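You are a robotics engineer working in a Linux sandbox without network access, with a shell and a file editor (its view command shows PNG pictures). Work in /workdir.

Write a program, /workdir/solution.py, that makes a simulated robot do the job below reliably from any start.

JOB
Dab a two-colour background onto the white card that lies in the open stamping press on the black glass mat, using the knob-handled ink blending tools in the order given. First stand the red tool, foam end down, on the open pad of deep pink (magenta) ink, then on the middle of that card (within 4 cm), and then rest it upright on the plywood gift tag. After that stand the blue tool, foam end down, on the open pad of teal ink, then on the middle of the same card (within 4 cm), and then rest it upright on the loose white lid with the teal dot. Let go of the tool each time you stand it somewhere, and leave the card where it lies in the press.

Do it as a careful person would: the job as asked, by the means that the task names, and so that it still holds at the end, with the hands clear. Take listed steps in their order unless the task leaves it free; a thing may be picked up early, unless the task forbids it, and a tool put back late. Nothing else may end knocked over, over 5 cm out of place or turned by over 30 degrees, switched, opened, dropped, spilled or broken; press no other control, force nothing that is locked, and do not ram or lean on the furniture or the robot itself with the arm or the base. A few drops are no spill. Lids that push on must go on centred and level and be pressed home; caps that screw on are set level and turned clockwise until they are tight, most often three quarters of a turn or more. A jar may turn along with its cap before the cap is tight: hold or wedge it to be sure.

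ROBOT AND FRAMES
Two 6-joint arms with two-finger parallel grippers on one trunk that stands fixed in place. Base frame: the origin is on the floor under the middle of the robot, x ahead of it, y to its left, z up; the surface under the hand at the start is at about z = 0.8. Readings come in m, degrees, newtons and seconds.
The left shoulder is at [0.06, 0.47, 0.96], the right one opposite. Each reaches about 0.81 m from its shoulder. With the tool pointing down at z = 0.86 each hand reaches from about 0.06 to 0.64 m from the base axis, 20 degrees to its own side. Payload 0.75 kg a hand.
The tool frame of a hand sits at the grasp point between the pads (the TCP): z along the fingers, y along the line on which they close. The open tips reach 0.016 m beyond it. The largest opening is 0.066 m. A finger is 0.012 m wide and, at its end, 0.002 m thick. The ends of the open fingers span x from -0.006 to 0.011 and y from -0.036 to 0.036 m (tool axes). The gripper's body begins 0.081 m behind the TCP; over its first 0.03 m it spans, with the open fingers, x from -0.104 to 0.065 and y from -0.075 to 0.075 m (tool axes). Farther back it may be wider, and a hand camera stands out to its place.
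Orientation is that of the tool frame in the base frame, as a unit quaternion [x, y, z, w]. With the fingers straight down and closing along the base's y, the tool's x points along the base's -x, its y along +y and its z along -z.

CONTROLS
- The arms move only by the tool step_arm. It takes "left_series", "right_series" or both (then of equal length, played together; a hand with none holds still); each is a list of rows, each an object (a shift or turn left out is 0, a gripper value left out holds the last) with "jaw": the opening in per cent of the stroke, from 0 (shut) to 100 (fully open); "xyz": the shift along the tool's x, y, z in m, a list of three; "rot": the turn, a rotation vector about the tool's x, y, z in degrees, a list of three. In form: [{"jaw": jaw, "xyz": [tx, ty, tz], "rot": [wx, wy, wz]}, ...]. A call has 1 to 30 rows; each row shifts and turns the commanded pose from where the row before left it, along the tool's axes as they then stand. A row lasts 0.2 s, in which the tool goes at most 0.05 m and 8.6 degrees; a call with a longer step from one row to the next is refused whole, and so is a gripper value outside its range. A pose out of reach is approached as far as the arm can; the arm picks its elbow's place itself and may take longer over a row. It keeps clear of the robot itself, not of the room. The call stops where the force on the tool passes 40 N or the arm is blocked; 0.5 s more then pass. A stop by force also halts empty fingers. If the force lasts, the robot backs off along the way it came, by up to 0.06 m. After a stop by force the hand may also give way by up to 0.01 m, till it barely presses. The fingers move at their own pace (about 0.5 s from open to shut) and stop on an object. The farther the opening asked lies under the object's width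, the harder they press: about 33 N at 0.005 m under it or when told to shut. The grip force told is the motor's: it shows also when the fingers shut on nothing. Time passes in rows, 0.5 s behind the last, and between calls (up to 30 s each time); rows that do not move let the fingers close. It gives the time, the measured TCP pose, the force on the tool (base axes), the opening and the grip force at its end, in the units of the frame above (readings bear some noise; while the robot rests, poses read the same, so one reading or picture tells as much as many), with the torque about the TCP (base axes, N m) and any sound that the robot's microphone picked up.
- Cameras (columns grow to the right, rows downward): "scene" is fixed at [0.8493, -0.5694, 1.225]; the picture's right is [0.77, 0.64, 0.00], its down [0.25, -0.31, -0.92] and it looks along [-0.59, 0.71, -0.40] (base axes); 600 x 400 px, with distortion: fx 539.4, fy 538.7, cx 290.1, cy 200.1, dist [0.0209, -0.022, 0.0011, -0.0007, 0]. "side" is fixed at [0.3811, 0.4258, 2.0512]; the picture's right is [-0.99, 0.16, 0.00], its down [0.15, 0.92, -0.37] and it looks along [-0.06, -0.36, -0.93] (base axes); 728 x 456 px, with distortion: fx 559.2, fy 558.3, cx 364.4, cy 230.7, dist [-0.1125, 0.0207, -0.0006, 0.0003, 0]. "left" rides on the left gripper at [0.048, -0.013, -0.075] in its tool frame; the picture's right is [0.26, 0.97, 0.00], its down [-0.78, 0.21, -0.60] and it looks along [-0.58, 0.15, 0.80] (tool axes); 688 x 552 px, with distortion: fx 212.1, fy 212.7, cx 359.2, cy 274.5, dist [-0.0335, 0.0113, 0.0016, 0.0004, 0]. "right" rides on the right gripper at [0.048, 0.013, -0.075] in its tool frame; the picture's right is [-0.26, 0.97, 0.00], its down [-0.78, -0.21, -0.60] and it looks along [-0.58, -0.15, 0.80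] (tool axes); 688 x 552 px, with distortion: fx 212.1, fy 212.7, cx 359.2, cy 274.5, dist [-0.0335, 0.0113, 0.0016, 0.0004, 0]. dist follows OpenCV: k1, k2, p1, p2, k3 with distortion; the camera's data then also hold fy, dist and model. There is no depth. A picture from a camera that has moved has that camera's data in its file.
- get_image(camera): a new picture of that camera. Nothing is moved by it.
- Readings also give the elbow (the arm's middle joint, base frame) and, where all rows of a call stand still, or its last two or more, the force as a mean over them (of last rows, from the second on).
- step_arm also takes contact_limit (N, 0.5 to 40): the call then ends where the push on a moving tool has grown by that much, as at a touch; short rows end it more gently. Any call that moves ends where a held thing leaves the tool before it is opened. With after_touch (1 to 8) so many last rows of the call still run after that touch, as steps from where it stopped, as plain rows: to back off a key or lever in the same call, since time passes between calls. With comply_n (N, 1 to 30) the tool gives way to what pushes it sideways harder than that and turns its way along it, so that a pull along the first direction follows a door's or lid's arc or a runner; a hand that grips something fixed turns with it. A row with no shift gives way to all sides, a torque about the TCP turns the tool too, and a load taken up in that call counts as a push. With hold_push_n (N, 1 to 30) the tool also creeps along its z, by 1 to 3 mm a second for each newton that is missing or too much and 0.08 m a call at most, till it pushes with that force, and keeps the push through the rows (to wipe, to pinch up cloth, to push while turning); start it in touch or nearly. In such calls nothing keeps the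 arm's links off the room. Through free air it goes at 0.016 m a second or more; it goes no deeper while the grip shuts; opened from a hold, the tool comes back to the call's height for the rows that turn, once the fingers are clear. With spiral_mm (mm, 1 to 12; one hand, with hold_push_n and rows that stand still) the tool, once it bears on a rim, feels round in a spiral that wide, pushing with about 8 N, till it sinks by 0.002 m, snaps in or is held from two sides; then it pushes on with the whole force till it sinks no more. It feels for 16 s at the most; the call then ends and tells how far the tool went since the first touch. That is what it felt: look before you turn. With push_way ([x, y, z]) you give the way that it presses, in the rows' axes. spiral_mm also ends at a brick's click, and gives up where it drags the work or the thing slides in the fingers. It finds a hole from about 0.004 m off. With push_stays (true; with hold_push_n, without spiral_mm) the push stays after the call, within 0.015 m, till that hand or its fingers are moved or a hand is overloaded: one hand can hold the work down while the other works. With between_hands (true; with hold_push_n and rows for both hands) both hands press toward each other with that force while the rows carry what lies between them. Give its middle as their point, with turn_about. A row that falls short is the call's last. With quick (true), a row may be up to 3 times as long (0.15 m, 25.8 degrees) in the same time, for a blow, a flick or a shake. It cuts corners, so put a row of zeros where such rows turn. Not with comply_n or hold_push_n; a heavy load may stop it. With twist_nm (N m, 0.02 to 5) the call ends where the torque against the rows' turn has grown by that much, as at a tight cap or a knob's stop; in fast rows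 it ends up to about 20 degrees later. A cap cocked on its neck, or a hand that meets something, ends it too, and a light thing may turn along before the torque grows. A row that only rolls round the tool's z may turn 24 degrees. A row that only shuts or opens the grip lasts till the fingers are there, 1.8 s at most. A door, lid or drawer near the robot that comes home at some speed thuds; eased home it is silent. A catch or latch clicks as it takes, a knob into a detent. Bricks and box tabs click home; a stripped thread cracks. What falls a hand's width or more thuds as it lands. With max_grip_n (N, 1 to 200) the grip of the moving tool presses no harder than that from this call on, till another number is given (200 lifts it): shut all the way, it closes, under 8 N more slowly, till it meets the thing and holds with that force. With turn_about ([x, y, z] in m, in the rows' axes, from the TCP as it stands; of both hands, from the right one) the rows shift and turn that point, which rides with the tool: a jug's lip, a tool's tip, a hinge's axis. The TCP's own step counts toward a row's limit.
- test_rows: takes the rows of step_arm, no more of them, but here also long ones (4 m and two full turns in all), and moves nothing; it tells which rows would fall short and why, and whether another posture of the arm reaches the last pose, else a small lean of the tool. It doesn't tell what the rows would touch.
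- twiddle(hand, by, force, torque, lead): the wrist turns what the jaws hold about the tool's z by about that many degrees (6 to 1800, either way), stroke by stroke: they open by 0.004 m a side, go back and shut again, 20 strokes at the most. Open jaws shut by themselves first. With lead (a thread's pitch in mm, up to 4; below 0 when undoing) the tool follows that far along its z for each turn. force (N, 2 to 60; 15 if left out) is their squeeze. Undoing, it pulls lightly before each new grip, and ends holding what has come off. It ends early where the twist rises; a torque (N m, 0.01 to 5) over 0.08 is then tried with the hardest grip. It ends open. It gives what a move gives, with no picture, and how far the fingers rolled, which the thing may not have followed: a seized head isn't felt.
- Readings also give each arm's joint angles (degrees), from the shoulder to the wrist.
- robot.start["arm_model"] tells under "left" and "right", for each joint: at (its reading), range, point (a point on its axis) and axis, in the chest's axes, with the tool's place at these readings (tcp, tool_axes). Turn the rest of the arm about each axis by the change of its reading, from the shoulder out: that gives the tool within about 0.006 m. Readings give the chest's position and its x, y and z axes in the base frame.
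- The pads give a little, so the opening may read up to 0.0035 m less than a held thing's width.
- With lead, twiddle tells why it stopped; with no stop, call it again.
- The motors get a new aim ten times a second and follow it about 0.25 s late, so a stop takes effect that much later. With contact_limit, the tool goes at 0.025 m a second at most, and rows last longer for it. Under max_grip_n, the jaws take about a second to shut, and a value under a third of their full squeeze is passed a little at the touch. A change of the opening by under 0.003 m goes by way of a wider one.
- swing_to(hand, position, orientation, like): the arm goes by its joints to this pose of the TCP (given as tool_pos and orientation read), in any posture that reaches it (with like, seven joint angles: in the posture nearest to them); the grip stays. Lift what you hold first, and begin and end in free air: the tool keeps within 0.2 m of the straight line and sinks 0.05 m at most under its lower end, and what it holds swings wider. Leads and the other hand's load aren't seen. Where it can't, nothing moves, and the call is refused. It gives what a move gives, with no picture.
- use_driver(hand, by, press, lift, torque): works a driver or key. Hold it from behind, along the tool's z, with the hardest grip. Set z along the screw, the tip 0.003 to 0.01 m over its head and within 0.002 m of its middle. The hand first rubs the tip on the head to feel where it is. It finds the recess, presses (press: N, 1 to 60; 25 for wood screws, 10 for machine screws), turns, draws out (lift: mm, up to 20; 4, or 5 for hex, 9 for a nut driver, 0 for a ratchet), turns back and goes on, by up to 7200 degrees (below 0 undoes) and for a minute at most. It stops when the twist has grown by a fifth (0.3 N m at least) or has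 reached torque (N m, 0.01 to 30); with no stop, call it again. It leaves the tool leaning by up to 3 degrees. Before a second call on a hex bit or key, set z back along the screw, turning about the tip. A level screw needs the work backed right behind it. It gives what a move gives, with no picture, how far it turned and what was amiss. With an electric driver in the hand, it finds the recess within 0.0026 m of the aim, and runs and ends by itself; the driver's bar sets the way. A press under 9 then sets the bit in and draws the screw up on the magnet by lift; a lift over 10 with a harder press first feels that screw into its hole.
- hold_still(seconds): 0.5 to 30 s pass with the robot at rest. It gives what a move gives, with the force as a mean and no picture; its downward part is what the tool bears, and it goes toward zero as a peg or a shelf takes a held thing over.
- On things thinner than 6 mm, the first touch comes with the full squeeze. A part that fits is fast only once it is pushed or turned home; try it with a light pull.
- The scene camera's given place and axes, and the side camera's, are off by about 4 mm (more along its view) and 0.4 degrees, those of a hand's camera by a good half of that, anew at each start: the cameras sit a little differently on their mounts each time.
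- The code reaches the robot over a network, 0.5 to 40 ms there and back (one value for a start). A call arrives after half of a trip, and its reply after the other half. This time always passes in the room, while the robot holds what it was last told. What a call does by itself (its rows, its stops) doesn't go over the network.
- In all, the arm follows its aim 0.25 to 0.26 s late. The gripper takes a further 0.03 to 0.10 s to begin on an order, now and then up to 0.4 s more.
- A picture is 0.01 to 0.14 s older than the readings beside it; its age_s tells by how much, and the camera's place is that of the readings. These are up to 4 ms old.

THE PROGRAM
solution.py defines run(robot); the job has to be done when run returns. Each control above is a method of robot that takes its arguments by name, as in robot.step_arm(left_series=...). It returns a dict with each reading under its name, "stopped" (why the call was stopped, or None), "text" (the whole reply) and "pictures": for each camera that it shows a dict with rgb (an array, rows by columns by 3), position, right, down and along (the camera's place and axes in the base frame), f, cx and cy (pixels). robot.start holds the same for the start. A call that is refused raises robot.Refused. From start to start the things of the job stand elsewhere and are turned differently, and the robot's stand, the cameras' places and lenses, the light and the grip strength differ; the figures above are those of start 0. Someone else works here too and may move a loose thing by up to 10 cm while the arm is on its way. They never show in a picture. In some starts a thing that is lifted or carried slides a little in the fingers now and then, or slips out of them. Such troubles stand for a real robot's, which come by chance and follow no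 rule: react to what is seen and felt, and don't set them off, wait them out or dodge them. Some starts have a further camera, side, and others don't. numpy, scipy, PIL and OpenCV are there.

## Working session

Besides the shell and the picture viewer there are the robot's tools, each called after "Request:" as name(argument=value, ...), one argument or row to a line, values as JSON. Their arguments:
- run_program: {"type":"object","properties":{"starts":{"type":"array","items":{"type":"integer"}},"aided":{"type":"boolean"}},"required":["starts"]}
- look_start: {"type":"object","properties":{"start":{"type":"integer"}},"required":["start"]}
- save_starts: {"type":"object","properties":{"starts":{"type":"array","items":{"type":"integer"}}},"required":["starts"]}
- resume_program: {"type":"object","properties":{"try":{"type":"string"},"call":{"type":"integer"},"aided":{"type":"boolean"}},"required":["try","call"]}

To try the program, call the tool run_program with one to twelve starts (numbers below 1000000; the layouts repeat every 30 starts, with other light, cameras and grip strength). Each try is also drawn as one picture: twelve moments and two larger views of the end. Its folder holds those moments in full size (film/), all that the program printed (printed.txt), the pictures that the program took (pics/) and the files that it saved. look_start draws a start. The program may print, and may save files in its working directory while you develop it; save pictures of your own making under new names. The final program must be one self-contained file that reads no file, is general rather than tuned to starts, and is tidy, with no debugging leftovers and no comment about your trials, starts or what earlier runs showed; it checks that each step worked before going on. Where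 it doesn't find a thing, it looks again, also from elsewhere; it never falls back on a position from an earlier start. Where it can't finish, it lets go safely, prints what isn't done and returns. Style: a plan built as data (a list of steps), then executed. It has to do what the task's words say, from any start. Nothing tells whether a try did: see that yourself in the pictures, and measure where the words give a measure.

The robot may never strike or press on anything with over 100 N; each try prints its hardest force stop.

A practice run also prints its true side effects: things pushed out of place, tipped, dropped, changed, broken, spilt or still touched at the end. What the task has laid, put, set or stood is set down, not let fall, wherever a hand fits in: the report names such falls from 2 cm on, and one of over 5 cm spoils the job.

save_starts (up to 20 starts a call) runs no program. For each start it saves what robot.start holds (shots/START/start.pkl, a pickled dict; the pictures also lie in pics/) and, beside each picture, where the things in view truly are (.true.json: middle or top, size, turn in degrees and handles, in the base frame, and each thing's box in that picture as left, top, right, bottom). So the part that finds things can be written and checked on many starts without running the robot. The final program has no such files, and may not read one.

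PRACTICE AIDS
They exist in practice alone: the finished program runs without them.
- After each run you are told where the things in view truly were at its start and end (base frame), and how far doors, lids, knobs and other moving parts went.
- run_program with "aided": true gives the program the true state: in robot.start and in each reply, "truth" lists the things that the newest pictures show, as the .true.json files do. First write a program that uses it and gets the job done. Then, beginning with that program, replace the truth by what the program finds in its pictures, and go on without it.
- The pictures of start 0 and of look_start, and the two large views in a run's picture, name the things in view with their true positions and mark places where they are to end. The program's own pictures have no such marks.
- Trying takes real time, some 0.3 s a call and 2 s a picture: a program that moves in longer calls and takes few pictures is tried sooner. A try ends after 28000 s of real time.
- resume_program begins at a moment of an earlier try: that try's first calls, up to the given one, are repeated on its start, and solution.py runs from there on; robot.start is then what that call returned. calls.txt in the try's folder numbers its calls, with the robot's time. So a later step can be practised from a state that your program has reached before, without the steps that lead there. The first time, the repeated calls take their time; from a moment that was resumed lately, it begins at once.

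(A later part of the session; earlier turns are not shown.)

Request:
run_program(
  starts=[62,95,128,161,194,227,2600,2933,31266,47599,583932,920265],
)

```text
start 62: the program ran to its end; ended at 180 s after 131 calls; force stops 0; side effects: none; picture: runs/020_start62/film.png
truly, at the start (base frame, m): ink blending tool middle [0.457, 0.155, 0.835], turned -67.0 degrees; pink ink pad middle [0.417, 0.046, 0.809], turned 28.0 degrees; card panel middle [0.667, 0.184, 0.81], its own corners [[0.596, 0.236, 0.81], [0.598, 0.127, 0.81], [0.739, 0.131, 0.81], [0.737, 0.24, 0.81]], 100% lying open; plywood gift tag middle [0.401, -0.217, 0.801], turned 119.0 degrees; ink blending tool middle [0.303, 0.242, 0.835], turned -11.0 degrees; teal ink pad middle [0.284, 0.084, 0.809], turned -93.0 degrees; teal ink pad lid middle [0.3, -0.08, 0.806], turned -90.0 degrees; grey ink pad lid middle [0.529, -0.072, 0.82], turned 2.0 degrees; grey ink pad middle [0.529, -0.072, 0.814], turned 2.0 degrees; masking tape strip middle [0.642, 0.076, 0.813], turned -90.0 degrees; lilac ink pad middle [0.659, 0.346, 0.814], turned -105.0 degrees; background stamp middle [0.67, -0.064, 0.817], turned -89.0 degrees
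truly, at the end (base frame, m): ink blending tool middle [0.402, -0.218, 0.838], turned -103.0 degrees; pink ink pad middle [0.417, 0.046, 0.809], turned 28.0 degrees; card panel middle [0.668, 0.184, 0.81], its own corners [[0.596, 0.237, 0.81], [0.598, 0.128, 0.81], [0.739, 0.131, 0.81], [0.737, 0.24, 0.81]], 100% lying open; plywood gift tag middle [0.401, -0.217, 0.801], turned 119.0 degrees; ink blending tool middle [0.3, -0.081, 0.848], turned -23.0 degrees; teal ink pad middle [0.284, 0.084, 0.809], turned -93.0 degrees; teal ink pad lid middle [0.3, -0.08, 0.806], turned -90.0 degrees; cleaning cloth middle [0.405, -0.674, 0.803], its own corners [[0.296, -0.577, 0.803], [0.305, -0.772, 0.803], [0.501, -0.764, 0.806], [0.493, -0.57, 0.803]], 100% lying open; grey ink pad lid middle [0.529, -0.072, 0.82], turned 2.0 degrees; grey ink pad middle [0.529, -0.072, 0.814], turned 2.0 degrees; masking tape strip middle [0.642, 0.076, 0.813], turned -90.0 degrees; stamping press middle [0.698, 0.16, 0.812], turned -90.0 degrees; scrap paper sheet middle [0.698, 0.162, 0.809], its own corners [[0.589, 0.245, 0.809], [0.59, 0.079, 0.809], [0.807, 0.08, 0.809], [0.806, 0.246, 0.809]], 100% lying open; lilac ink pad middle [0.659, 0.346, 0.814], turned -105.0 degrees; glass craft mat middle [0.708, 0.106, 0.802], turned -90.0 degrees
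truly, parts that move: stamping press lid turns from 0 (shut) to 181 (open) degrees: 181 at the start, 181 to 181 on the way, 181 at the end

start 95: the program ran to its end; ended at 173 s after 128 calls; force stops 0; side effects: none; picture: runs/020_start95/film.png
truly, at the start (base frame, m): ink blending tool middle [0.42, 0.226, 0.835], turned -43.0 degrees; pink ink pad middle [0.415, 0.11, 0.809], turned -90.0 degrees; card panel middle [0.667, 0.234, 0.81], its own corners [[0.596, 0.287, 0.81], [0.598, 0.178, 0.81], [0.739, 0.181, 0.81], [0.737, 0.29, 0.81]], 100% lying open; plywood gift tag middle [0.402, -0.168, 0.801], turned 140.0 degrees; ink blending tool middle [0.33, 0.261, 0.835], turned 6.0 degrees; teal ink pad middle [0.286, 0.141, 0.809], turned -168.0 degrees; teal ink pad lid middle [0.3, -0.03, 0.806], turned -90.0 degrees; grey ink pad lid middle [0.529, -0.022, 0.82], turned 2.0 degrees; grey ink pad middle [0.529, -0.022, 0.814], turned 2.0 degrees; lilac ink pad middle [0.659, 0.396, 0.814], turned -105.0 degrees; background stamp middle [0.67, -0.013, 0.817], turned -89.0 degrees; stamping press middle [0.698, 0.21, 0.812], turned -90.0 degrees; scrap paper sheet middle [0.698, 0.212, 0.809], its own corners [[0.589, 0.294, 0.809], [0.59, 0.129, 0.809], [0.807, 0.13, 0.809], [0.806, 0.296, 0.809]], 100% lying open; masking tape strip middle [0.642, 0.126, 0.813], turned -90.0 degrees; spare card panel middle [0.62, -0.3, 0.8], its own corners [[0.553, -0.242, 0.8], [0.547, -0.35, 0.8], [0.687, -0.358, 0.8], [0.693, -0.25, 0.8]], 100% lying open; stamping press lid middle [0.699, 0.004, 0.812], turned to 181.0 degrees (shut 0.0, open 181.0)
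truly, at the end (base frame, m): ink blending tool middle [0.403, -0.169, 0.838], turned -65.0 degrees; pink ink pad middle [0.415, 0.11, 0.809], turned -90.0 degrees; card panel middle [0.668, 0.234, 0.81], its own corners [[0.596, 0.287, 0.81], [0.598, 0.178, 0.81], [0.739, 0.182, 0.81], [0.737, 0.29, 0.81]], 100% lying open; plywood gift tag middle [0.402, -0.168, 0.801], turned 140.0 degrees; ink blending tool middle [0.301, -0.03, 0.848], turned -17.0 degrees; teal ink pad middle [0.286, 0.141, 0.809], turned -168.0 degrees; teal ink pad lid middle [0.3, -0.03, 0.806], turned -90.0 degrees; grey ink pad lid middle [0.529, -0.022, 0.82], turned 2.0 degrees; grey ink pad middle [0.529, -0.022, 0.814], turned 2.0 degrees; cleaning cloth middle [0.405, -0.624, 0.803], its own corners [[0.296, -0.527, 0.803], [0.305, -0.722, 0.803], [0.502, -0.714, 0.806], [0.493, -0.52, 0.803]], 100% lying open; masking tape strip middle [0.642, 0.126, 0.813], turned -90.0 degrees; scrap paper sheet middle [0.698, 0.213, 0.809], its own corners [[0.589, 0.295, 0.809], [0.59, 0.129, 0.809], [0.807, 0.131, 0.809], [0.806, 0.296, 0.809]], 100% lying open; stamping press middle [0.698, 0.21, 0.812], turned -90.0 degrees; glass craft mat middle [0.708, 0.157, 0.802], turned -90.0 degrees; background stamp middle [0.67, -0.013, 0.817], turned -89.0 degrees; lilac ink pad middle [0.659, 0.396, 0.814], turned -105.0 degrees
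truly, parts that move: stamping press lid turns from 0 (shut) to 181 (open) degrees: 181 at the start, 181 to 181 on the way, 181 at the end; tools drawer slides from 0 (shut) to 340 (open) mm: 0 at the start, 0 to 0 on the way, 0 at the end

start 128: the program ran to its end; ended at 180 s after 135 calls; force stops 0; side effects: none; picture: runs/020_start128/film.png
truly, at the start (base frame, m): ink blending tool middle [0.461, 0.171, 0.835], turned 105.0 degrees; pink ink pad middle [0.432, 0.072, 0.809], turned -87.0 degrees; card panel middle [0.667, 0.184, 0.81], its own corners [[0.596, 0.236, 0.81], [0.598, 0.127, 0.81], [0.739, 0.131, 0.81], [0.737, 0.24, 0.81]], 100% lying open; plywood gift tag middle [0.418, -0.135, 0.801], turned 59.0 degrees; ink blending tool middle [0.267, 0.216, 0.835], turned 2.0 degrees; teal ink pad middle [0.288, 0.044, 0.809], turned -144.0 degrees; teal ink pad lid middle [0.3, -0.08, 0.806], turned -90.0 degrees; grey ink pad lid middle [0.529, -0.072, 0.82], turned 2.0 degrees; grey ink pad middle [0.529, -0.072, 0.814], turned 2.0 degrees; background stamp middle [0.67, -0.064, 0.817], turned -89.0 degrees; masking tape strip middle [0.642, 0.076, 0.813], turned -90.0 degrees; stamping press lid middle [0.699, -0.046, 0.812], turned to 181.0 degrees (shut 0.0, open 181.0); foam pad middle [0.699, -0.055, 0.807], its own corners [[0.586, 0.023, 0.807], [0.594, -0.143, 0.806], [0.812, -0.133, 0.807], [0.804, 0.033, 0.807]], 100% lying open; spare card panel middle [0.62, -0.35, 0.8], its own corners [[0.553, -0.293, 0.8], [0.547, -0.4, 0.8], [0.687, -0.408, 0.8], [0.693, -0.3, 0.8]], 100% lying open; lilac ink pad middle [0.659, 0.346, 0.814], turned -105.0 degrees
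truly, at the end (base frame, m): ink blending tool middle [0.42, -0.135, 0.838], turned 91.0 degrees; pink ink pad middle [0.432, 0.072, 0.809], turned -87.0 degrees; card panel middle [0.667, 0.184, 0.81], its own corners [[0.596, 0.237, 0.81], [0.598, 0.128, 0.81], [0.739, 0.131, 0.81], [0.737, 0.24, 0.81]], 100% lying open; plywood gift tag middle [0.418, -0.135, 0.801], turned 59.0 degrees; ink blending tool middle [0.302, -0.081, 0.848], turned -21.0 degrees; teal ink pad middle [0.288, 0.044, 0.809], turned -144.0 degrees; teal ink pad lid middle [0.3, -0.08, 0.806], turned -90.0 degrees; cleaning cloth middle [0.405, -0.674, 0.803], its own corners [[0.296, -0.577, 0.803], [0.305, -0.772, 0.803], [0.501, -0.764, 0.806], [0.493, -0.57, 0.803]], 100% lying open; grey ink pad lid middle [0.529, -0.072, 0.82], turned 2.0 degrees; grey ink pad middle [0.529, -0.072, 0.814], turned 2.0 degrees; masking tape strip middle [0.642, 0.076, 0.813], turned -90.0 degrees; scrap paper sheet middle [0.698, 0.163, 0.809], its own corners [[0.589, 0.245, 0.809], [0.59, 0.079, 0.809], [0.807, 0.08, 0.809], [0.806, 0.246, 0.809]], 100% lying open; stamping press middle [0.698, 0.16, 0.812], turned -90.0 degrees; lilac ink pad middle [0.659, 0.346, 0.814], turned -105.0 degrees; glass craft mat middle [0.708, 0.106, 0.802], turned -90.0 degrees
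truly, parts that move: stamping press lid turns from 0 (shut) to 181 (open) degrees: 181 at the start, 181 to 181 on the way, 181 at the end

start 161: the program ran to its end; ended at 168 s after 128 calls; force stops 0; side effects: none; picture: runs/020_start161/film.png
truly, at the start (base frame, m): ink blending tool middle [0.465, 0.19, 0.835], turned -49.0 degrees; pink ink pad middle [0.422, 0.058, 0.809], turned 84.0 degrees; card panel middle [0.667, 0.234, 0.81], its own corners [[0.596, 0.287, 0.81], [0.598, 0.178, 0.81], [0.739, 0.181, 0.81], [0.737, 0.29, 0.81]], 100% lying open; plywood gift tag middle [0.423, -0.042, 0.801], turned 128.0 degrees; ink blending tool middle [0.325, 0.273, 0.835], turned 49.0 degrees; teal ink pad middle [0.284, 0.17, 0.809], turned 72.0 degrees; teal ink pad lid middle [0.3, -0.03, 0.806], turned -90.0 degrees; grey ink pad lid middle [0.529, -0.022, 0.82], turned 2.0 degrees; grey ink pad middle [0.529, -0.022, 0.814], turned 2.0 degrees; background stamp middle [0.67, -0.013, 0.817], turned -89.0 degrees; masking tape strip middle [0.642, 0.126, 0.813], turned -90.0 degrees; stamping press lid middle [0.699, 0.004, 0.812], turned to 181.0 degrees (shut 0.0, open 181.0); foam pad middle [0.699, -0.005, 0.807], its own corners [[0.586, 0.073, 0.807], [0.594, -0.093, 0.806], [0.812, -0.082, 0.807], [0.804, 0.083, 0.807]], 100% lying open; spare card panel middle [0.62, -0.3, 0.8], its own corners [[0.553, -0.242, 0.8], [0.547, -0.35, 0.8], [0.687, -0.358, 0.8], [0.693, -0.25, 0.8]], 100% lying open
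truly, at the end (base frame, m): ink blending tool middle [0.424, -0.043, 0.838], turned -66.0 degrees; pink ink pad middle [0.422, 0.058, 0.809], turned 84.0 degrees; card panel middle [0.668, 0.234, 0.81], its own corners [[0.596, 0.287, 0.81], [0.599, 0.178, 0.81], [0.739, 0.182, 0.81], [0.737, 0.291, 0.81]], 100% lying open; plywood gift tag middle [0.423, -0.042, 0.801], turned 128.0 degrees; ink blending tool middle [0.301, -0.031, 0.848], turned 21.0 degrees; teal ink pad middle [0.284, 0.17, 0.809], turned 72.0 degrees; teal ink pad lid middle [0.3, -0.03, 0.806], turned -90.0 degrees; grey ink pad lid middle [0.529, -0.022, 0.82], turned 2.0 degrees; grey ink pad middle [0.529, -0.022, 0.814], turned 2.0 degrees; cleaning cloth middle [0.405, -0.624, 0.803], its own corners [[0.296, -0.527, 0.803], [0.305, -0.722, 0.803], [0.502, -0.714, 0.806], [0.493, -0.52, 0.803]], 100% lying open; masking tape strip middle [0.642, 0.126, 0.813], turned -90.0 degrees; scrap paper sheet middle [0.698, 0.213, 0.809], its own corners [[0.589, 0.295, 0.809], [0.59, 0.129, 0.809], [0.807, 0.13, 0.809], [0.806, 0.296, 0.809]], 100% lying open; stamping press middle [0.698, 0.21, 0.812], turned -90.0 degrees; glass craft mat middle [0.708, 0.157, 0.802], turned -90.0 degrees; background stamp middle [0.67, -0.013, 0.817], turned -89.0 degrees; lilac ink pad middle [0.659, 0.396, 0.814], turned -105.0 degrees
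truly, parts that move: stamping press lid turns from 0 (shut) to 181 (open) degrees: 181 at the start, 181 to 181 on the way, 181 at the end

start 194: the program ran to its end; ended at 178 s after 131 calls; force stops 0; side effects: none; picture: runs/020_start194/film.png
truly, at the start (base frame, m): ink blending tool middle [0.451, 0.236, 0.835], turned -132.0 degrees; pink ink pad middle [0.475, 0.111, 0.809], turned 153.0 degrees; card panel middle [0.717, 0.234, 0.81], its own corners [[0.646, 0.286, 0.81], [0.648, 0.177, 0.81], [0.789, 0.181, 0.81], [0.787, 0.29, 0.81]], 100% lying open; plywood gift tag middle [0.449, -0.033, 0.801], turned 82.0 degrees; ink blending tool middle [0.319, 0.239, 0.835], turned -52.0 degrees; teal ink pad middle [0.325, 0.089, 0.809], turned -15.0 degrees; teal ink pad lid middle [0.35, -0.03, 0.806], turned -90.0 degrees; grey ink pad lid middle [0.579, -0.022, 0.82], turned 2.0 degrees; grey ink pad middle [0.579, -0.022, 0.814], turned 2.0 degrees; background stamp middle [0.72, -0.014, 0.817], turned -89.0 degrees; masking tape strip middle [0.692, 0.126, 0.813], turned -90.0 degrees; stamping press lid middle [0.749, 0.004, 0.812], turned to 181.0 degrees (shut 0.0, open 181.0); foam pad middle [0.749, -0.005, 0.807], its own corners [[0.636, 0.073, 0.807], [0.644, -0.093, 0.806], [0.862, -0.083, 0.807], [0.854, 0.083, 0.807]], 100% lying open
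truly, at the end (base frame, m): ink blending tool middle [0.449, -0.034, 0.838], turned -156.0 degrees; pink ink pad middle [0.475, 0.111, 0.809], turned 154.0 degrees; card panel middle [0.718, 0.234, 0.81], its own corners [[0.646, 0.287, 0.81], [0.649, 0.178, 0.81], [0.79, 0.181, 0.81], [0.787, 0.29, 0.81]], 100% lying open; plywood gift tag middle [0.449, -0.033, 0.801], turned 82.0 degrees; ink blending tool middle [0.351, -0.03, 0.848], turned -70.0 degrees; teal ink pad middle [0.325, 0.089, 0.809], turned -15.0 degrees; teal ink pad lid middle [0.35, -0.03, 0.806], turned -90.0 degrees; grey ink pad lid middle [0.579, -0.022, 0.82], turned 2.0 degrees; grey ink pad middle [0.579, -0.022, 0.814], turned 2.0 degrees; cleaning cloth middle [0.455, -0.624, 0.803], its own corners [[0.346, -0.527, 0.803], [0.355, -0.722, 0.803], [0.551, -0.714, 0.806], [0.543, -0.52, 0.803]], 100% lying open; masking tape strip middle [0.692, 0.126, 0.813], turned -90.0 degrees
truly, parts that move: stamping press lid turns from 0 (shut) to 181 (open) degrees: 181 at the start, 181 to 181 on the way, 181 at the end

start 227: the program ran to its end; ended at 167 s after 128 calls; force stops 0; side effects: none; picture: runs/020_start227/film.png
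truly, at the start (base frame, m): ink blending tool middle [0.454, 0.228, 0.835], turned -89.0 degrees; pink ink pad middle [0.434, 0.025, 0.809], turned -173.0 degrees; card panel middle [0.667, 0.184, 0.81], its own corners [[0.596, 0.236, 0.81], [0.598, 0.127, 0.81], [0.739, 0.131, 0.81], [0.737, 0.24, 0.81]], 100% lying open; plywood gift tag middle [0.431, -0.11, 0.801], turned -60.0 degrees; ink blending tool middle [0.342, 0.242, 0.835], turned 177.0 degrees; teal ink pad middle [0.278, 0.083, 0.809], turned 126.0 degrees; teal ink pad lid middle [0.3, -0.08, 0.806], turned -90.0 degrees; grey ink pad lid middle [0.529, -0.072, 0.82], turned 2.0 degrees; grey ink pad middle [0.529, -0.072, 0.814], turned 2.0 degrees; background stamp middle [0.67, -0.064, 0.817], turned -89.0 degrees; masking tape strip middle [0.642, 0.076, 0.813], turned -90.0 degrees; stamping press lid middle [0.699, -0.046, 0.812], turned to 181.0 degrees (shut 0.0, open 181.0); lilac ink pad middle [0.659, 0.346, 0.814], turned -105.0 degrees; foam pad middle [0.699, -0.055, 0.807], its own corners [[0.586, 0.023, 0.807], [0.594, -0.143, 0.806], [0.812, -0.133, 0.807], [0.804, 0.033, 0.807]], 100% lying open; spare card panel middle [0.62, -0.35, 0.8], its own corners [[0.553, -0.293, 0.8], [0.547, -0.4, 0.8], [0.687, -0.408, 0.8], [0.693, -0.3, 0.8]], 100% lying open; stamping press middle [0.698, 0.16, 0.812], turned -90.0 degrees
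truly, at the end (base frame, m): ink blending tool middle [0.432, -0.113, 0.838], turned -120.0 degrees; pink ink pad middle [0.434, 0.024, 0.809], turned -173.0 degrees; card panel middle [0.667, 0.184, 0.81], its own corners [[0.596, 0.237, 0.81], [0.598, 0.128, 0.81], [0.739, 0.131, 0.81], [0.737, 0.24, 0.81]], 100% lying open; plywood gift tag middle [0.431, -0.11, 0.801], turned -60.0 degrees; ink blending tool middle [0.301, -0.081, 0.848], turned 156.0 degrees; teal ink pad middle [0.278, 0.083, 0.809], turned 126.0 degrees; teal ink pad lid middle [0.3, -0.08, 0.806], turned -90.0 degrees; cleaning cloth middle [0.405, -0.674, 0.803], its own corners [[0.296, -0.577, 0.803], [0.305, -0.772, 0.803], [0.501, -0.764, 0.806], [0.493, -0.57, 0.803]], 100% lying open; grey ink pad lid middle [0.529, -0.072, 0.82], turned 2.0 degrees; masking tape strip middle [0.642, 0.076, 0.813], turned -90.0 degrees; grey ink pad middle [0.529, -0.072, 0.814], turned 2.0 degrees; scrap paper sheet middle [0.698, 0.162, 0.809], its own corners [[0.589, 0.245, 0.809], [0.59, 0.079, 0.809], [0.807, 0.08, 0.809], [0.806, 0.246, 0.809]], 100% lying open; stamping press middle [0.698, 0.16, 0.812], turned -90.0 degrees; lilac ink pad middle [0.659, 0.346, 0.814], turned -105.0 degrees; glass craft mat middle [0.708, 0.106, 0.802], turned -90.0 degrees
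truly, parts that move: stamping press lid turns from 0 (shut) to 181 (open) degrees: 181 at the start, 181 to 181 on the way, 181 at the end

start 2600: the program ran to its end; ended at 190 s after 137 calls; force stops 0; side effects: none; picture: runs/020_start2600/film.png
truly, at the start (base frame, m): ink blending tool middle [0.511, 0.181, 0.835], turned -17.0 degrees; pink ink pad middle [0.483, 0.06, 0.809], turned 100.0 degrees; card panel middle [0.717, 0.184, 0.81], its own corners [[0.646, 0.236, 0.81], [0.648, 0.127, 0.81], [0.789, 0.131, 0.81], [0.787, 0.24, 0.81]], 100% lying open; plywood gift tag middle [0.454, -0.155, 0.801], turned -113.0 degrees; ink blending tool middle [0.358, 0.227, 0.835], turned -51.0 degrees; teal ink pad middle [0.321, 0.078, 0.809], turned 13.0 degrees; teal ink pad lid middle [0.35, -0.08, 0.806], turned -90.0 degrees; grey ink pad lid middle [0.579, -0.072, 0.82], turned 2.0 degrees; grey ink pad middle [0.579, -0.072, 0.814], turned 2.0 degrees; masking tape strip middle [0.692, 0.076, 0.813], turned -90.0 degrees; lilac ink pad middle [0.709, 0.346, 0.814], turned -105.0 degrees
truly, at the end (base frame, m): ink blending tool middle [0.454, -0.158, 0.838], turned -39.0 degrees; pink ink pad middle [0.483, 0.06, 0.809], turned 100.0 degrees; card panel middle [0.717, 0.184, 0.81], its own corners [[0.646, 0.237, 0.81], [0.648, 0.128, 0.81], [0.789, 0.131, 0.81], [0.787, 0.24, 0.81]], 100% lying open; plywood gift tag middle [0.454, -0.155, 0.801], turned -113.0 degrees; ink blending tool middle [0.35, -0.081, 0.848], turned -69.0 degrees; teal ink pad middle [0.321, 0.078, 0.809], turned 13.0 degrees; teal ink pad lid middle [0.35, -0.08, 0.806], turned -90.0 degrees; grey ink pad lid middle [0.579, -0.072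, 0.82], turned 2.0 degrees; cleaning cloth middle [0.455, -0.674, 0.803], its own corners [[0.346, -0.577, 0.803], [0.355, -0.772, 0.803], [0.551, -0.764, 0.806], [0.543, -0.57, 0.803]], 100% lying open; grey ink pad middle [0.579, -0.072, 0.814], turned 2.0 degrees; masking tape strip middle [0.692, 0.076, 0.813], turned -90.0 degrees
truly, parts that move: stamping press lid turns from 0 (shut) to 181 (open) degrees: 181 at the start, 181 to 181 on the way, 181 at the end

start 2933: the program ran to its end; ended at 178 s after 134 calls; force stops 0; side effects: none; picture: runs/020_start2933/film.png
truly, at the start (base frame, m): ink blending tool middle [0.411, 0.135, 0.835], turned -24.0 degrees; pink ink pad middle [0.427, 0.048, 0.809], turned 72.0 degrees; card panel middle [0.667, 0.134, 0.81], its own corners [[0.596, 0.187, 0.81], [0.598, 0.078, 0.81], [0.739, 0.081, 0.81], [0.737, 0.19, 0.81]], 100% lying open; plywood gift tag middle [0.382, -0.223, 0.801], turned -88.0 degrees; ink blending tool middle [0.281, 0.155, 0.835], turned -75.0 degrees; teal ink pad middle [0.286, 0.004, 0.809], turned -66.0 degrees; teal ink pad lid middle [0.3, -0.13, 0.806], turned -90.0 degrees; masking tape strip middle [0.642, 0.026, 0.813], turned -90.0 degrees; lilac ink pad middle [0.659, 0.296, 0.814], turned -105.0 degrees; grey ink pad lid middle [0.529, -0.122, 0.82], turned 2.0 degrees; grey ink pad middle [0.529, -0.122, 0.814], turned 2.0 degrees; stamping press middle [0.698, 0.11, 0.812], turned -90.0 degrees; scrap paper sheet middle [0.698, 0.112, 0.809], its own corners [[0.589, 0.194, 0.809], [0.59, 0.029, 0.809], [0.807, 0.03, 0.809], [0.806, 0.196, 0.809]], 100% lying open; glass craft mat middle [0.708, 0.056, 0.802], turned -90.0 degrees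; background stamp middle [0.67, -0.113, 0.817], turned -89.0 degrees; stamping press lid middle [0.699, -0.096, 0.812], turned to 181.0 degrees (shut 0.0, open 181.0)
truly, at the end (base frame, m): ink blending tool middle [0.383, -0.226, 0.838], turned -44.0 degrees; pink ink pad middle [0.399, 0.072, 0.809], turned 73.0 degrees; card panel middle [0.668, 0.134, 0.81], its own corners [[0.596, 0.187, 0.81], [0.598, 0.078, 0.81], [0.739, 0.081, 0.81], [0.737, 0.19, 0.81]], 100% lying open; plywood gift tag middle [0.382, -0.223, 0.801], turned -88.0 degrees; ink blending tool middle [0.3, -0.132, 0.848], turned -93.0 degrees; teal ink pad middle [0.286, 0.004, 0.809], turned -66.0 degrees; teal ink pad lid middle [0.3, -0.13, 0.806], turned -90.0 degrees; masking tape strip middle [0.642, 0.026, 0.813], turned -90.0 degrees; cleaning cloth middle [0.405, -0.724, 0.803], its own corners [[0.296, -0.627, 0.803], [0.305, -0.822, 0.803], [0.502, -0.814, 0.806], [0.493, -0.62, 0.803]], 100% lying open; lilac ink pad middle [0.659, 0.296, 0.814], turned -105.0 degrees; grey ink pad lid middle [0.529, -0.122, 0.82], turned 2.0 degrees; grey ink pad middle [0.529, -0.122, 0.814], turned 2.0 degrees; stamping press middle [0.698, 0.11, 0.812], turned -90.0 degrees; scrap paper sheet middle [0.698, 0.113, 0.809], its own corners [[0.589, 0.195, 0.809], [0.59, 0.029, 0.809], [0.807, 0.031, 0.809], [0.806, 0.196, 0.809]], 100% lying open; glass craft mat middle [0.708, 0.057, 0.802], turned -90.0 degrees
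truly, parts that move: stamping press lid turns from 0 (shut) to 181 (open) degrees: 181 at the start, 181 to 181 on the way, 181 at the end

start 31266: the program ran to its end; ended at 861 s after 526 calls; force stops 0; side effects: dauber tipped; picture: runs/020_start31266/film.png
truly, at the start (base frame, m): ink blending tool middle [0.451, 0.131, 0.835], turned -110.0 degrees; pink ink pad middle [0.417, 0.028, 0.809], turned 3.0 degrees; card panel middle [0.667, 0.184, 0.81], its own corners [[0.596, 0.236, 0.81], [0.598, 0.127, 0.81], [0.739, 0.131, 0.81], [0.737, 0.24, 0.81]], 100% lying open; plywood gift tag middle [0.341, -0.172, 0.801], turned -160.0 degrees; ink blending tool middle [0.295, 0.245, 0.835], turned -132.0 degrees; teal ink pad middle [0.292, 0.111, 0.809], turned 180.0 degrees; teal ink pad lid middle [0.3, -0.08, 0.806], turned -90.0 degrees; grey ink pad lid middle [0.529, -0.072, 0.82], turned 2.0 degrees; grey ink pad middle [0.529, -0.072, 0.814], turned 2.0 degrees; background stamp middle [0.67, -0.064, 0.817], turned -89.0 degrees; masking tape strip middle [0.642, 0.076, 0.813], turned -90.0 degrees; lilac ink pad middle [0.659, 0.346, 0.814], turned -105.0 degrees; stamping press lid middle [0.699, -0.046, 0.812], turned to 181.0 degrees (shut 0.0, open 181.0); foam pad middle [0.699, -0.055, 0.807], its own corners [[0.586, 0.023, 0.807], [0.594, -0.143, 0.806], [0.812, -0.133, 0.807], [0.804, 0.033, 0.807]], 100% lying open; spare card panel middle [0.62, -0.35, 0.8], its own corners [[0.553, -0.293, 0.8], [0.547, -0.4, 0.8], [0.687, -0.408, 0.8], [0.693, -0.3, 0.8]], 100% lying open
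truly, at the end (base frame, m): ink blending tool middle [0.73, 0.163, 0.824], turned 166.0 degrees; pink ink pad middle [0.417, 0.028, 0.809], turned 3.0 degrees; card panel middle [0.678, 0.189, 0.81], its own corners [[0.606, 0.241, 0.81], [0.609, 0.132, 0.81], [0.75, 0.137, 0.81], [0.747, 0.246, 0.81]], 100% lying open; plywood gift tag middle [0.341, -0.172, 0.801], turned -160.0 degrees; ink blending tool middle [0.295, 0.245, 0.835], turned -132.0 degrees; teal ink pad middle [0.292, 0.111, 0.809], turned 180.0 degrees; teal ink pad lid middle [0.3, -0.08, 0.806], turned -90.0 degrees; grey ink pad lid middle [0.529, -0.072, 0.82], turned 2.0 degrees; cleaning cloth middle [0.405, -0.674, 0.803], its own corners [[0.296, -0.577, 0.803], [0.305, -0.772, 0.803], [0.501, -0.764, 0.806], [0.493, -0.57, 0.803]], 100% lying open; grey ink pad middle [0.529, -0.072, 0.814], turned 2.0 degrees; masking tape strip middle [0.642, 0.076, 0.813], turned -90.0 degrees; stamping press middle [0.698, 0.16, 0.812], turned -90.0 degrees; lilac ink pad middle [0.659, 0.346, 0.814], turned -105.0 degrees; scrap paper sheet middle [0.711, 0.163, 0.811], its own corners [[0.602, 0.245, 0.809], [0.603, 0.079, 0.809], [0.82, 0.081, 0.818], [0.819, 0.246, 0.818]], 100% lying open; glass craft mat middle [0.708, 0.106, 0.802], turned -90.0 degrees
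truly, parts that move: stamping press lid turns from 0 (shut) to 181 (open) degrees: 181 at the start, 181 to 181 on the way, 181 at the end; embossing folder leaf turns from 0 (shut) to 112 (open) degrees: -0 at the start, -0 to -0 on the way, -0 at the end; embosser platform slides from 0 (shut) to 252 (open) mm: 0 at the start, 0 to 0 on the way, 0 at the end; embosser crank turns from 0 (shut) to 360 (open) degrees: 0 at the start, 0 to 0 on the way, 0 at the end
Stopped: cannot find the red tool. Not done:
- stand the red tool on the card
- stand the red tool on the tag
- stand the blue tool on the teal pad
- stand the blue tool on the card
- stand the blue tool on the lid
- confirm the red tool on the tag
- confirm the blue tool on the lid

start 47599: the program ran to its end; ended at 176 s after 132 calls; force stops 0; side effects: none; picture: runs/020_start47599/film.png
truly, at the start (base frame, m): ink blending tool middle [0.451, 0.176, 0.835], turned 67.0 degrees; pink ink pad middle [0.403, 0.077, 0.809], turned 177.0 degrees; card panel middle [0.667, 0.184, 0.81], its own corners [[0.596, 0.236, 0.81], [0.598, 0.127, 0.81], [0.739, 0.131, 0.81], [0.737, 0.24, 0.81]], 100% lying open; plywood gift tag middle [0.431, -0.105, 0.801], turned 85.0 degrees; ink blending tool middle [0.356, 0.213, 0.835], turned 41.0 degrees; teal ink pad middle [0.277, 0.061, 0.809], turned -55.0 degrees; teal ink pad lid middle [0.3, -0.08, 0.806], turned -90.0 degrees; grey ink pad lid middle [0.529, -0.072, 0.82], turned 2.0 degrees; grey ink pad middle [0.529, -0.072, 0.814], turned 2.0 degrees; lilac ink pad middle [0.659, 0.346, 0.814], turned -105.0 degrees; masking tape strip middle [0.642, 0.076, 0.813], turned -90.0 degrees; stamping press middle [0.698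, 0.16, 0.812], turned -90.0 degrees; scrap paper sheet middle [0.698, 0.162, 0.809], its own corners [[0.589, 0.244, 0.809], [0.59, 0.079, 0.809], [0.807, 0.08, 0.809], [0.806, 0.245, 0.809]], 100% lying open; background stamp middle [0.67, -0.064, 0.817], turned -89.0 degrees; glass craft mat middle [0.708, 0.106, 0.802], turned -90.0 degrees; stamping press lid middle [0.699, -0.046, 0.812], turned to 181.0 degrees (shut 0.0, open 181.0)
truly, at the end (base frame, m): ink blending tool middle [0.431, -0.107, 0.838], turned 58.0 degrees; pink ink pad middle [0.403, 0.078, 0.809], turned 177.0 degrees; card panel middle [0.667, 0.184, 0.81], its own corners [[0.595, 0.237, 0.81], [0.598, 0.128, 0.81], [0.739, 0.131, 0.81], [0.736, 0.24, 0.81]], 100% lying open; plywood gift tag middle [0.431, -0.105, 0.801], turned 85.0 degrees; ink blending tool middle [0.301, -0.082, 0.848], turned 59.0 degrees; teal ink pad middle [0.277, 0.061, 0.809], turned -55.0 degrees; teal ink pad lid middle [0.3, -0.08, 0.806], turned -90.0 degrees; grey ink pad lid middle [0.529, -0.072, 0.82], turned 2.0 degrees; cleaning cloth middle [0.405, -0.674, 0.803], its own corners [[0.296, -0.577, 0.803], [0.305, -0.772, 0.803], [0.501, -0.764, 0.806], [0.493, -0.57, 0.803]], 100% lying open; grey ink pad middle [0.529, -0.072, 0.814], turned 2.0 degrees; masking tape strip middle [0.642, 0.076, 0.813], turned -90.0 degrees; scrap paper sheet middle [0.697, 0.162, 0.809], its own corners [[0.588, 0.244, 0.809], [0.589, 0.079, 0.809], [0.807, 0.08, 0.809], [0.806, 0.246, 0.809]], 100% lying open; stamping press middle [0.698, 0.16, 0.812], turned -90.0 degrees; lilac ink pad middle [0.659, 0.346, 0.814], turned -105.0 degrees; glass craft mat middle [0.708, 0.106, 0.802], turned -90.0 degrees;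 background stamp middle [0.67, -0.064, 0.817], turned -89.0 degrees
truly, parts that move: stamping press lid turns from 0 (shut) to 181 (open) degrees: 181 at the start, 181 to 181 on the way, 181 at the end

start 583932: the program ran to its end; ended at 180 s after 130 calls; force stops 0; side effects: none; picture: runs/020_start583932/film.png
truly, at the start (base frame, m): ink blending tool middle [0.449, 0.157, 0.835], turned -120.0 degrees; pink ink pad middle [0.425, 0.066, 0.809], turned -97.0 degrees; card panel middle [0.667, 0.184, 0.81], its own corners [[0.596, 0.236, 0.81], [0.598, 0.127, 0.81], [0.739, 0.131, 0.81], [0.737, 0.24, 0.81]], 100% lying open; plywood gift tag middle [0.437, -0.209, 0.801], turned 88.0 degrees; ink blending tool middle [0.261, 0.18, 0.835], turned -14.0 degrees; teal ink pad middle [0.27, 0.059, 0.809], turned 90.0 degrees; teal ink pad lid middle [0.3, -0.08, 0.806], turned -90.0 degrees; grey ink pad lid middle [0.529, -0.072, 0.82], turned 2.0 degrees; grey ink pad middle [0.529, -0.072, 0.814], turned 2.0 degrees; background stamp middle [0.67, -0.064, 0.817], turned -89.0 degrees; masking tape strip middle [0.642, 0.076, 0.813], turned -90.0 degrees; stamping press lid middle [0.699, -0.046, 0.812], turned to 181.0 degrees (shut 0.0, open 181.0); foam pad middle [0.699, -0.055, 0.807], its own corners [[0.586, 0.023, 0.807], [0.594, -0.143, 0.806], [0.812, -0.133, 0.807], [0.804, 0.033, 0.807]], 100% lying open; lilac ink pad middle [0.659, 0.346, 0.814], turned -105.0 degrees; spare card panel middle [0.62, -0.35, 0.8], its own corners [[0.553, -0.293, 0.8], [0.547, -0.4, 0.8], [0.687, -0.408, 0.8], [0.693, -0.3, 0.8]], 100% lying open; stamping press middle [0.698, 0.16, 0.812], turned -90.0 degrees
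truly, at the end (base frame, m): ink blending tool middle [0.437, -0.211, 0.838], turned -127.0 degrees; pink ink pad middle [0.425, 0.066, 0.809], turned -97.0 degrees; card panel middle [0.668, 0.184, 0.81], its own corners [[0.596, 0.237, 0.81], [0.598, 0.128, 0.81], [0.739, 0.131, 0.81], [0.737, 0.24, 0.81]], 100% lying open; plywood gift tag middle [0.437, -0.209, 0.801], turned 88.0 degrees; ink blending tool middle [0.302, -0.083, 0.848], turned -19.0 degrees; teal ink pad middle [0.27, 0.059, 0.809], turned 90.0 degrees; teal ink pad lid middle [0.3, -0.08, 0.806], turned -90.0 degrees; grey ink pad lid middle [0.529, -0.072, 0.82], turned 2.0 degrees; cleaning cloth middle [0.405, -0.674, 0.803], its own corners [[0.296, -0.577, 0.803], [0.305, -0.772, 0.803], [0.501, -0.764, 0.806], [0.493, -0.57, 0.803]], 100% lying open; masking tape strip middle [0.642, 0.076, 0.813], turned -90.0 degrees; grey ink pad middle [0.529, -0.072, 0.814], turned 2.0 degrees; stamping press middle [0.698, 0.16, 0.812], turned -90.0 degrees; scrap paper sheet middle [0.698, 0.163, 0.809], its own corners [[0.589, 0.245, 0.809], [0.59, 0.079, 0.809], [0.807, 0.08, 0.809], [0.806, 0.246, 0.809]], 100% lying open; lilac ink pad middle [0.659, 0.346, 0.814], turned -105.0 degrees; glass craft mat middle [0.708, 0.106, 0.802], turned -90.0 degrees; background stamp middle [0.67, -0.063, 0.817], turned -89.0 degrees
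truly, parts that move: stamping press lid turns from 0 (shut) to 181 (open) degrees: 181 at the start, 181 to 181 on the way, 181 at the end

start 920265: the program ran to its end; ended at 173 s after 129 calls; force stops 0; side effects: none; picture: runs/020_start920265/film.png
truly, at the start (base frame, m): ink blending tool middle [0.453, 0.233, 0.835], turned -91.0 degrees; pink ink pad middle [0.417, 0.078, 0.809], turned -172.0 degrees; card panel middle [0.667, 0.234, 0.81], its own corners [[0.596, 0.286, 0.81], [0.598, 0.177, 0.81], [0.739, 0.181, 0.81], [0.737, 0.29, 0.81]], 100% lying open; plywood gift tag middle [0.432, -0.142, 0.801], turned -49.0 degrees; ink blending tool middle [0.264, 0.246, 0.835], turned 5.0 degrees; teal ink pad middle [0.289, 0.087, 0.809], turned 109.0 degrees; teal ink pad lid middle [0.3, -0.03, 0.806], turned -90.0 degrees; grey ink pad lid middle [0.529, -0.022, 0.82], turned 2.0 degrees; grey ink pad middle [0.529, -0.022, 0.814], turned 2.0 degrees; background stamp middle [0.67, -0.014, 0.817], turned -89.0 degrees; masking tape strip middle [0.642, 0.126, 0.813], turned -90.0 degrees; stamping press lid middle [0.699, 0.004, 0.812], turned to 181.0 degrees (shut 0.0, open 181.0); foam pad middle [0.699, -0.005, 0.807], its own corners [[0.586, 0.073, 0.807], [0.594, -0.093, 0.806], [0.812, -0.083, 0.807], [0.804, 0.083, 0.807]], 100% lying open; spare card panel middle [0.62, -0.3, 0.8], its own corners [[0.553, -0.243, 0.8], [0.547, -0.35, 0.8], [0.687, -0.358, 0.8], [0.693, -0.25, 0.8]], 100% lying open
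truly, at the end (base frame, m): ink blending tool middle [0.433, -0.142, 0.838], turned -122.0 degrees; pink ink pad middle [0.417, 0.078, 0.809], turned -172.0 degrees; card panel middle [0.668, 0.234, 0.81], its own corners [[0.596, 0.287, 0.81], [0.599, 0.178, 0.81], [0.74, 0.182, 0.81], [0.737, 0.291, 0.81]], 100% lying open; plywood gift tag middle [0.432, -0.142, 0.801], turned -49.0 degrees; ink blending tool middle [0.301, -0.031, 0.848], turned -34.0 degrees; teal ink pad middle [0.289, 0.087, 0.809], turned 109.0 degrees; teal ink pad lid middle [0.3, -0.03, 0.806], turned -90.0 degrees; grey ink pad lid middle [0.529, -0.022, 0.82], turned 2.0 degrees; grey ink pad middle [0.529, -0.022, 0.814], turned 2.0 degrees; cleaning cloth middle [0.405, -0.624, 0.803], its own corners [[0.296, -0.527, 0.803], [0.305, -0.722, 0.803], [0.501, -0.714, 0.806], [0.493, -0.52, 0.803]], 100% lying open; masking tape strip middle [0.642, 0.126, 0.813], turned -90.0 degrees; stamping press middle [0.698, 0.21, 0.812], turned -90.0 degrees; scrap paper sheet middle [0.698, 0.213, 0.809], its own corners [[0.589, 0.295, 0.809], [0.59, 0.129, 0.809], [0.807, 0.13, 0.809], [0.806, 0.296, 0.809]], 100% lying open; glass craft mat middle [0.708, 0.156, 0.802], turned -90.0 degrees; background stamp middle [0.67, -0.013, 0.817], turned -89.0 degrees; lilac ink pad middle [0.659, 0.396, 0.814], turned -105.0 degrees
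truly, parts that move: stamping press lid turns from 0 (shut) to 181 (open) degrees: 181 at the start, 181 to 181 on the way, 181 at the end
```

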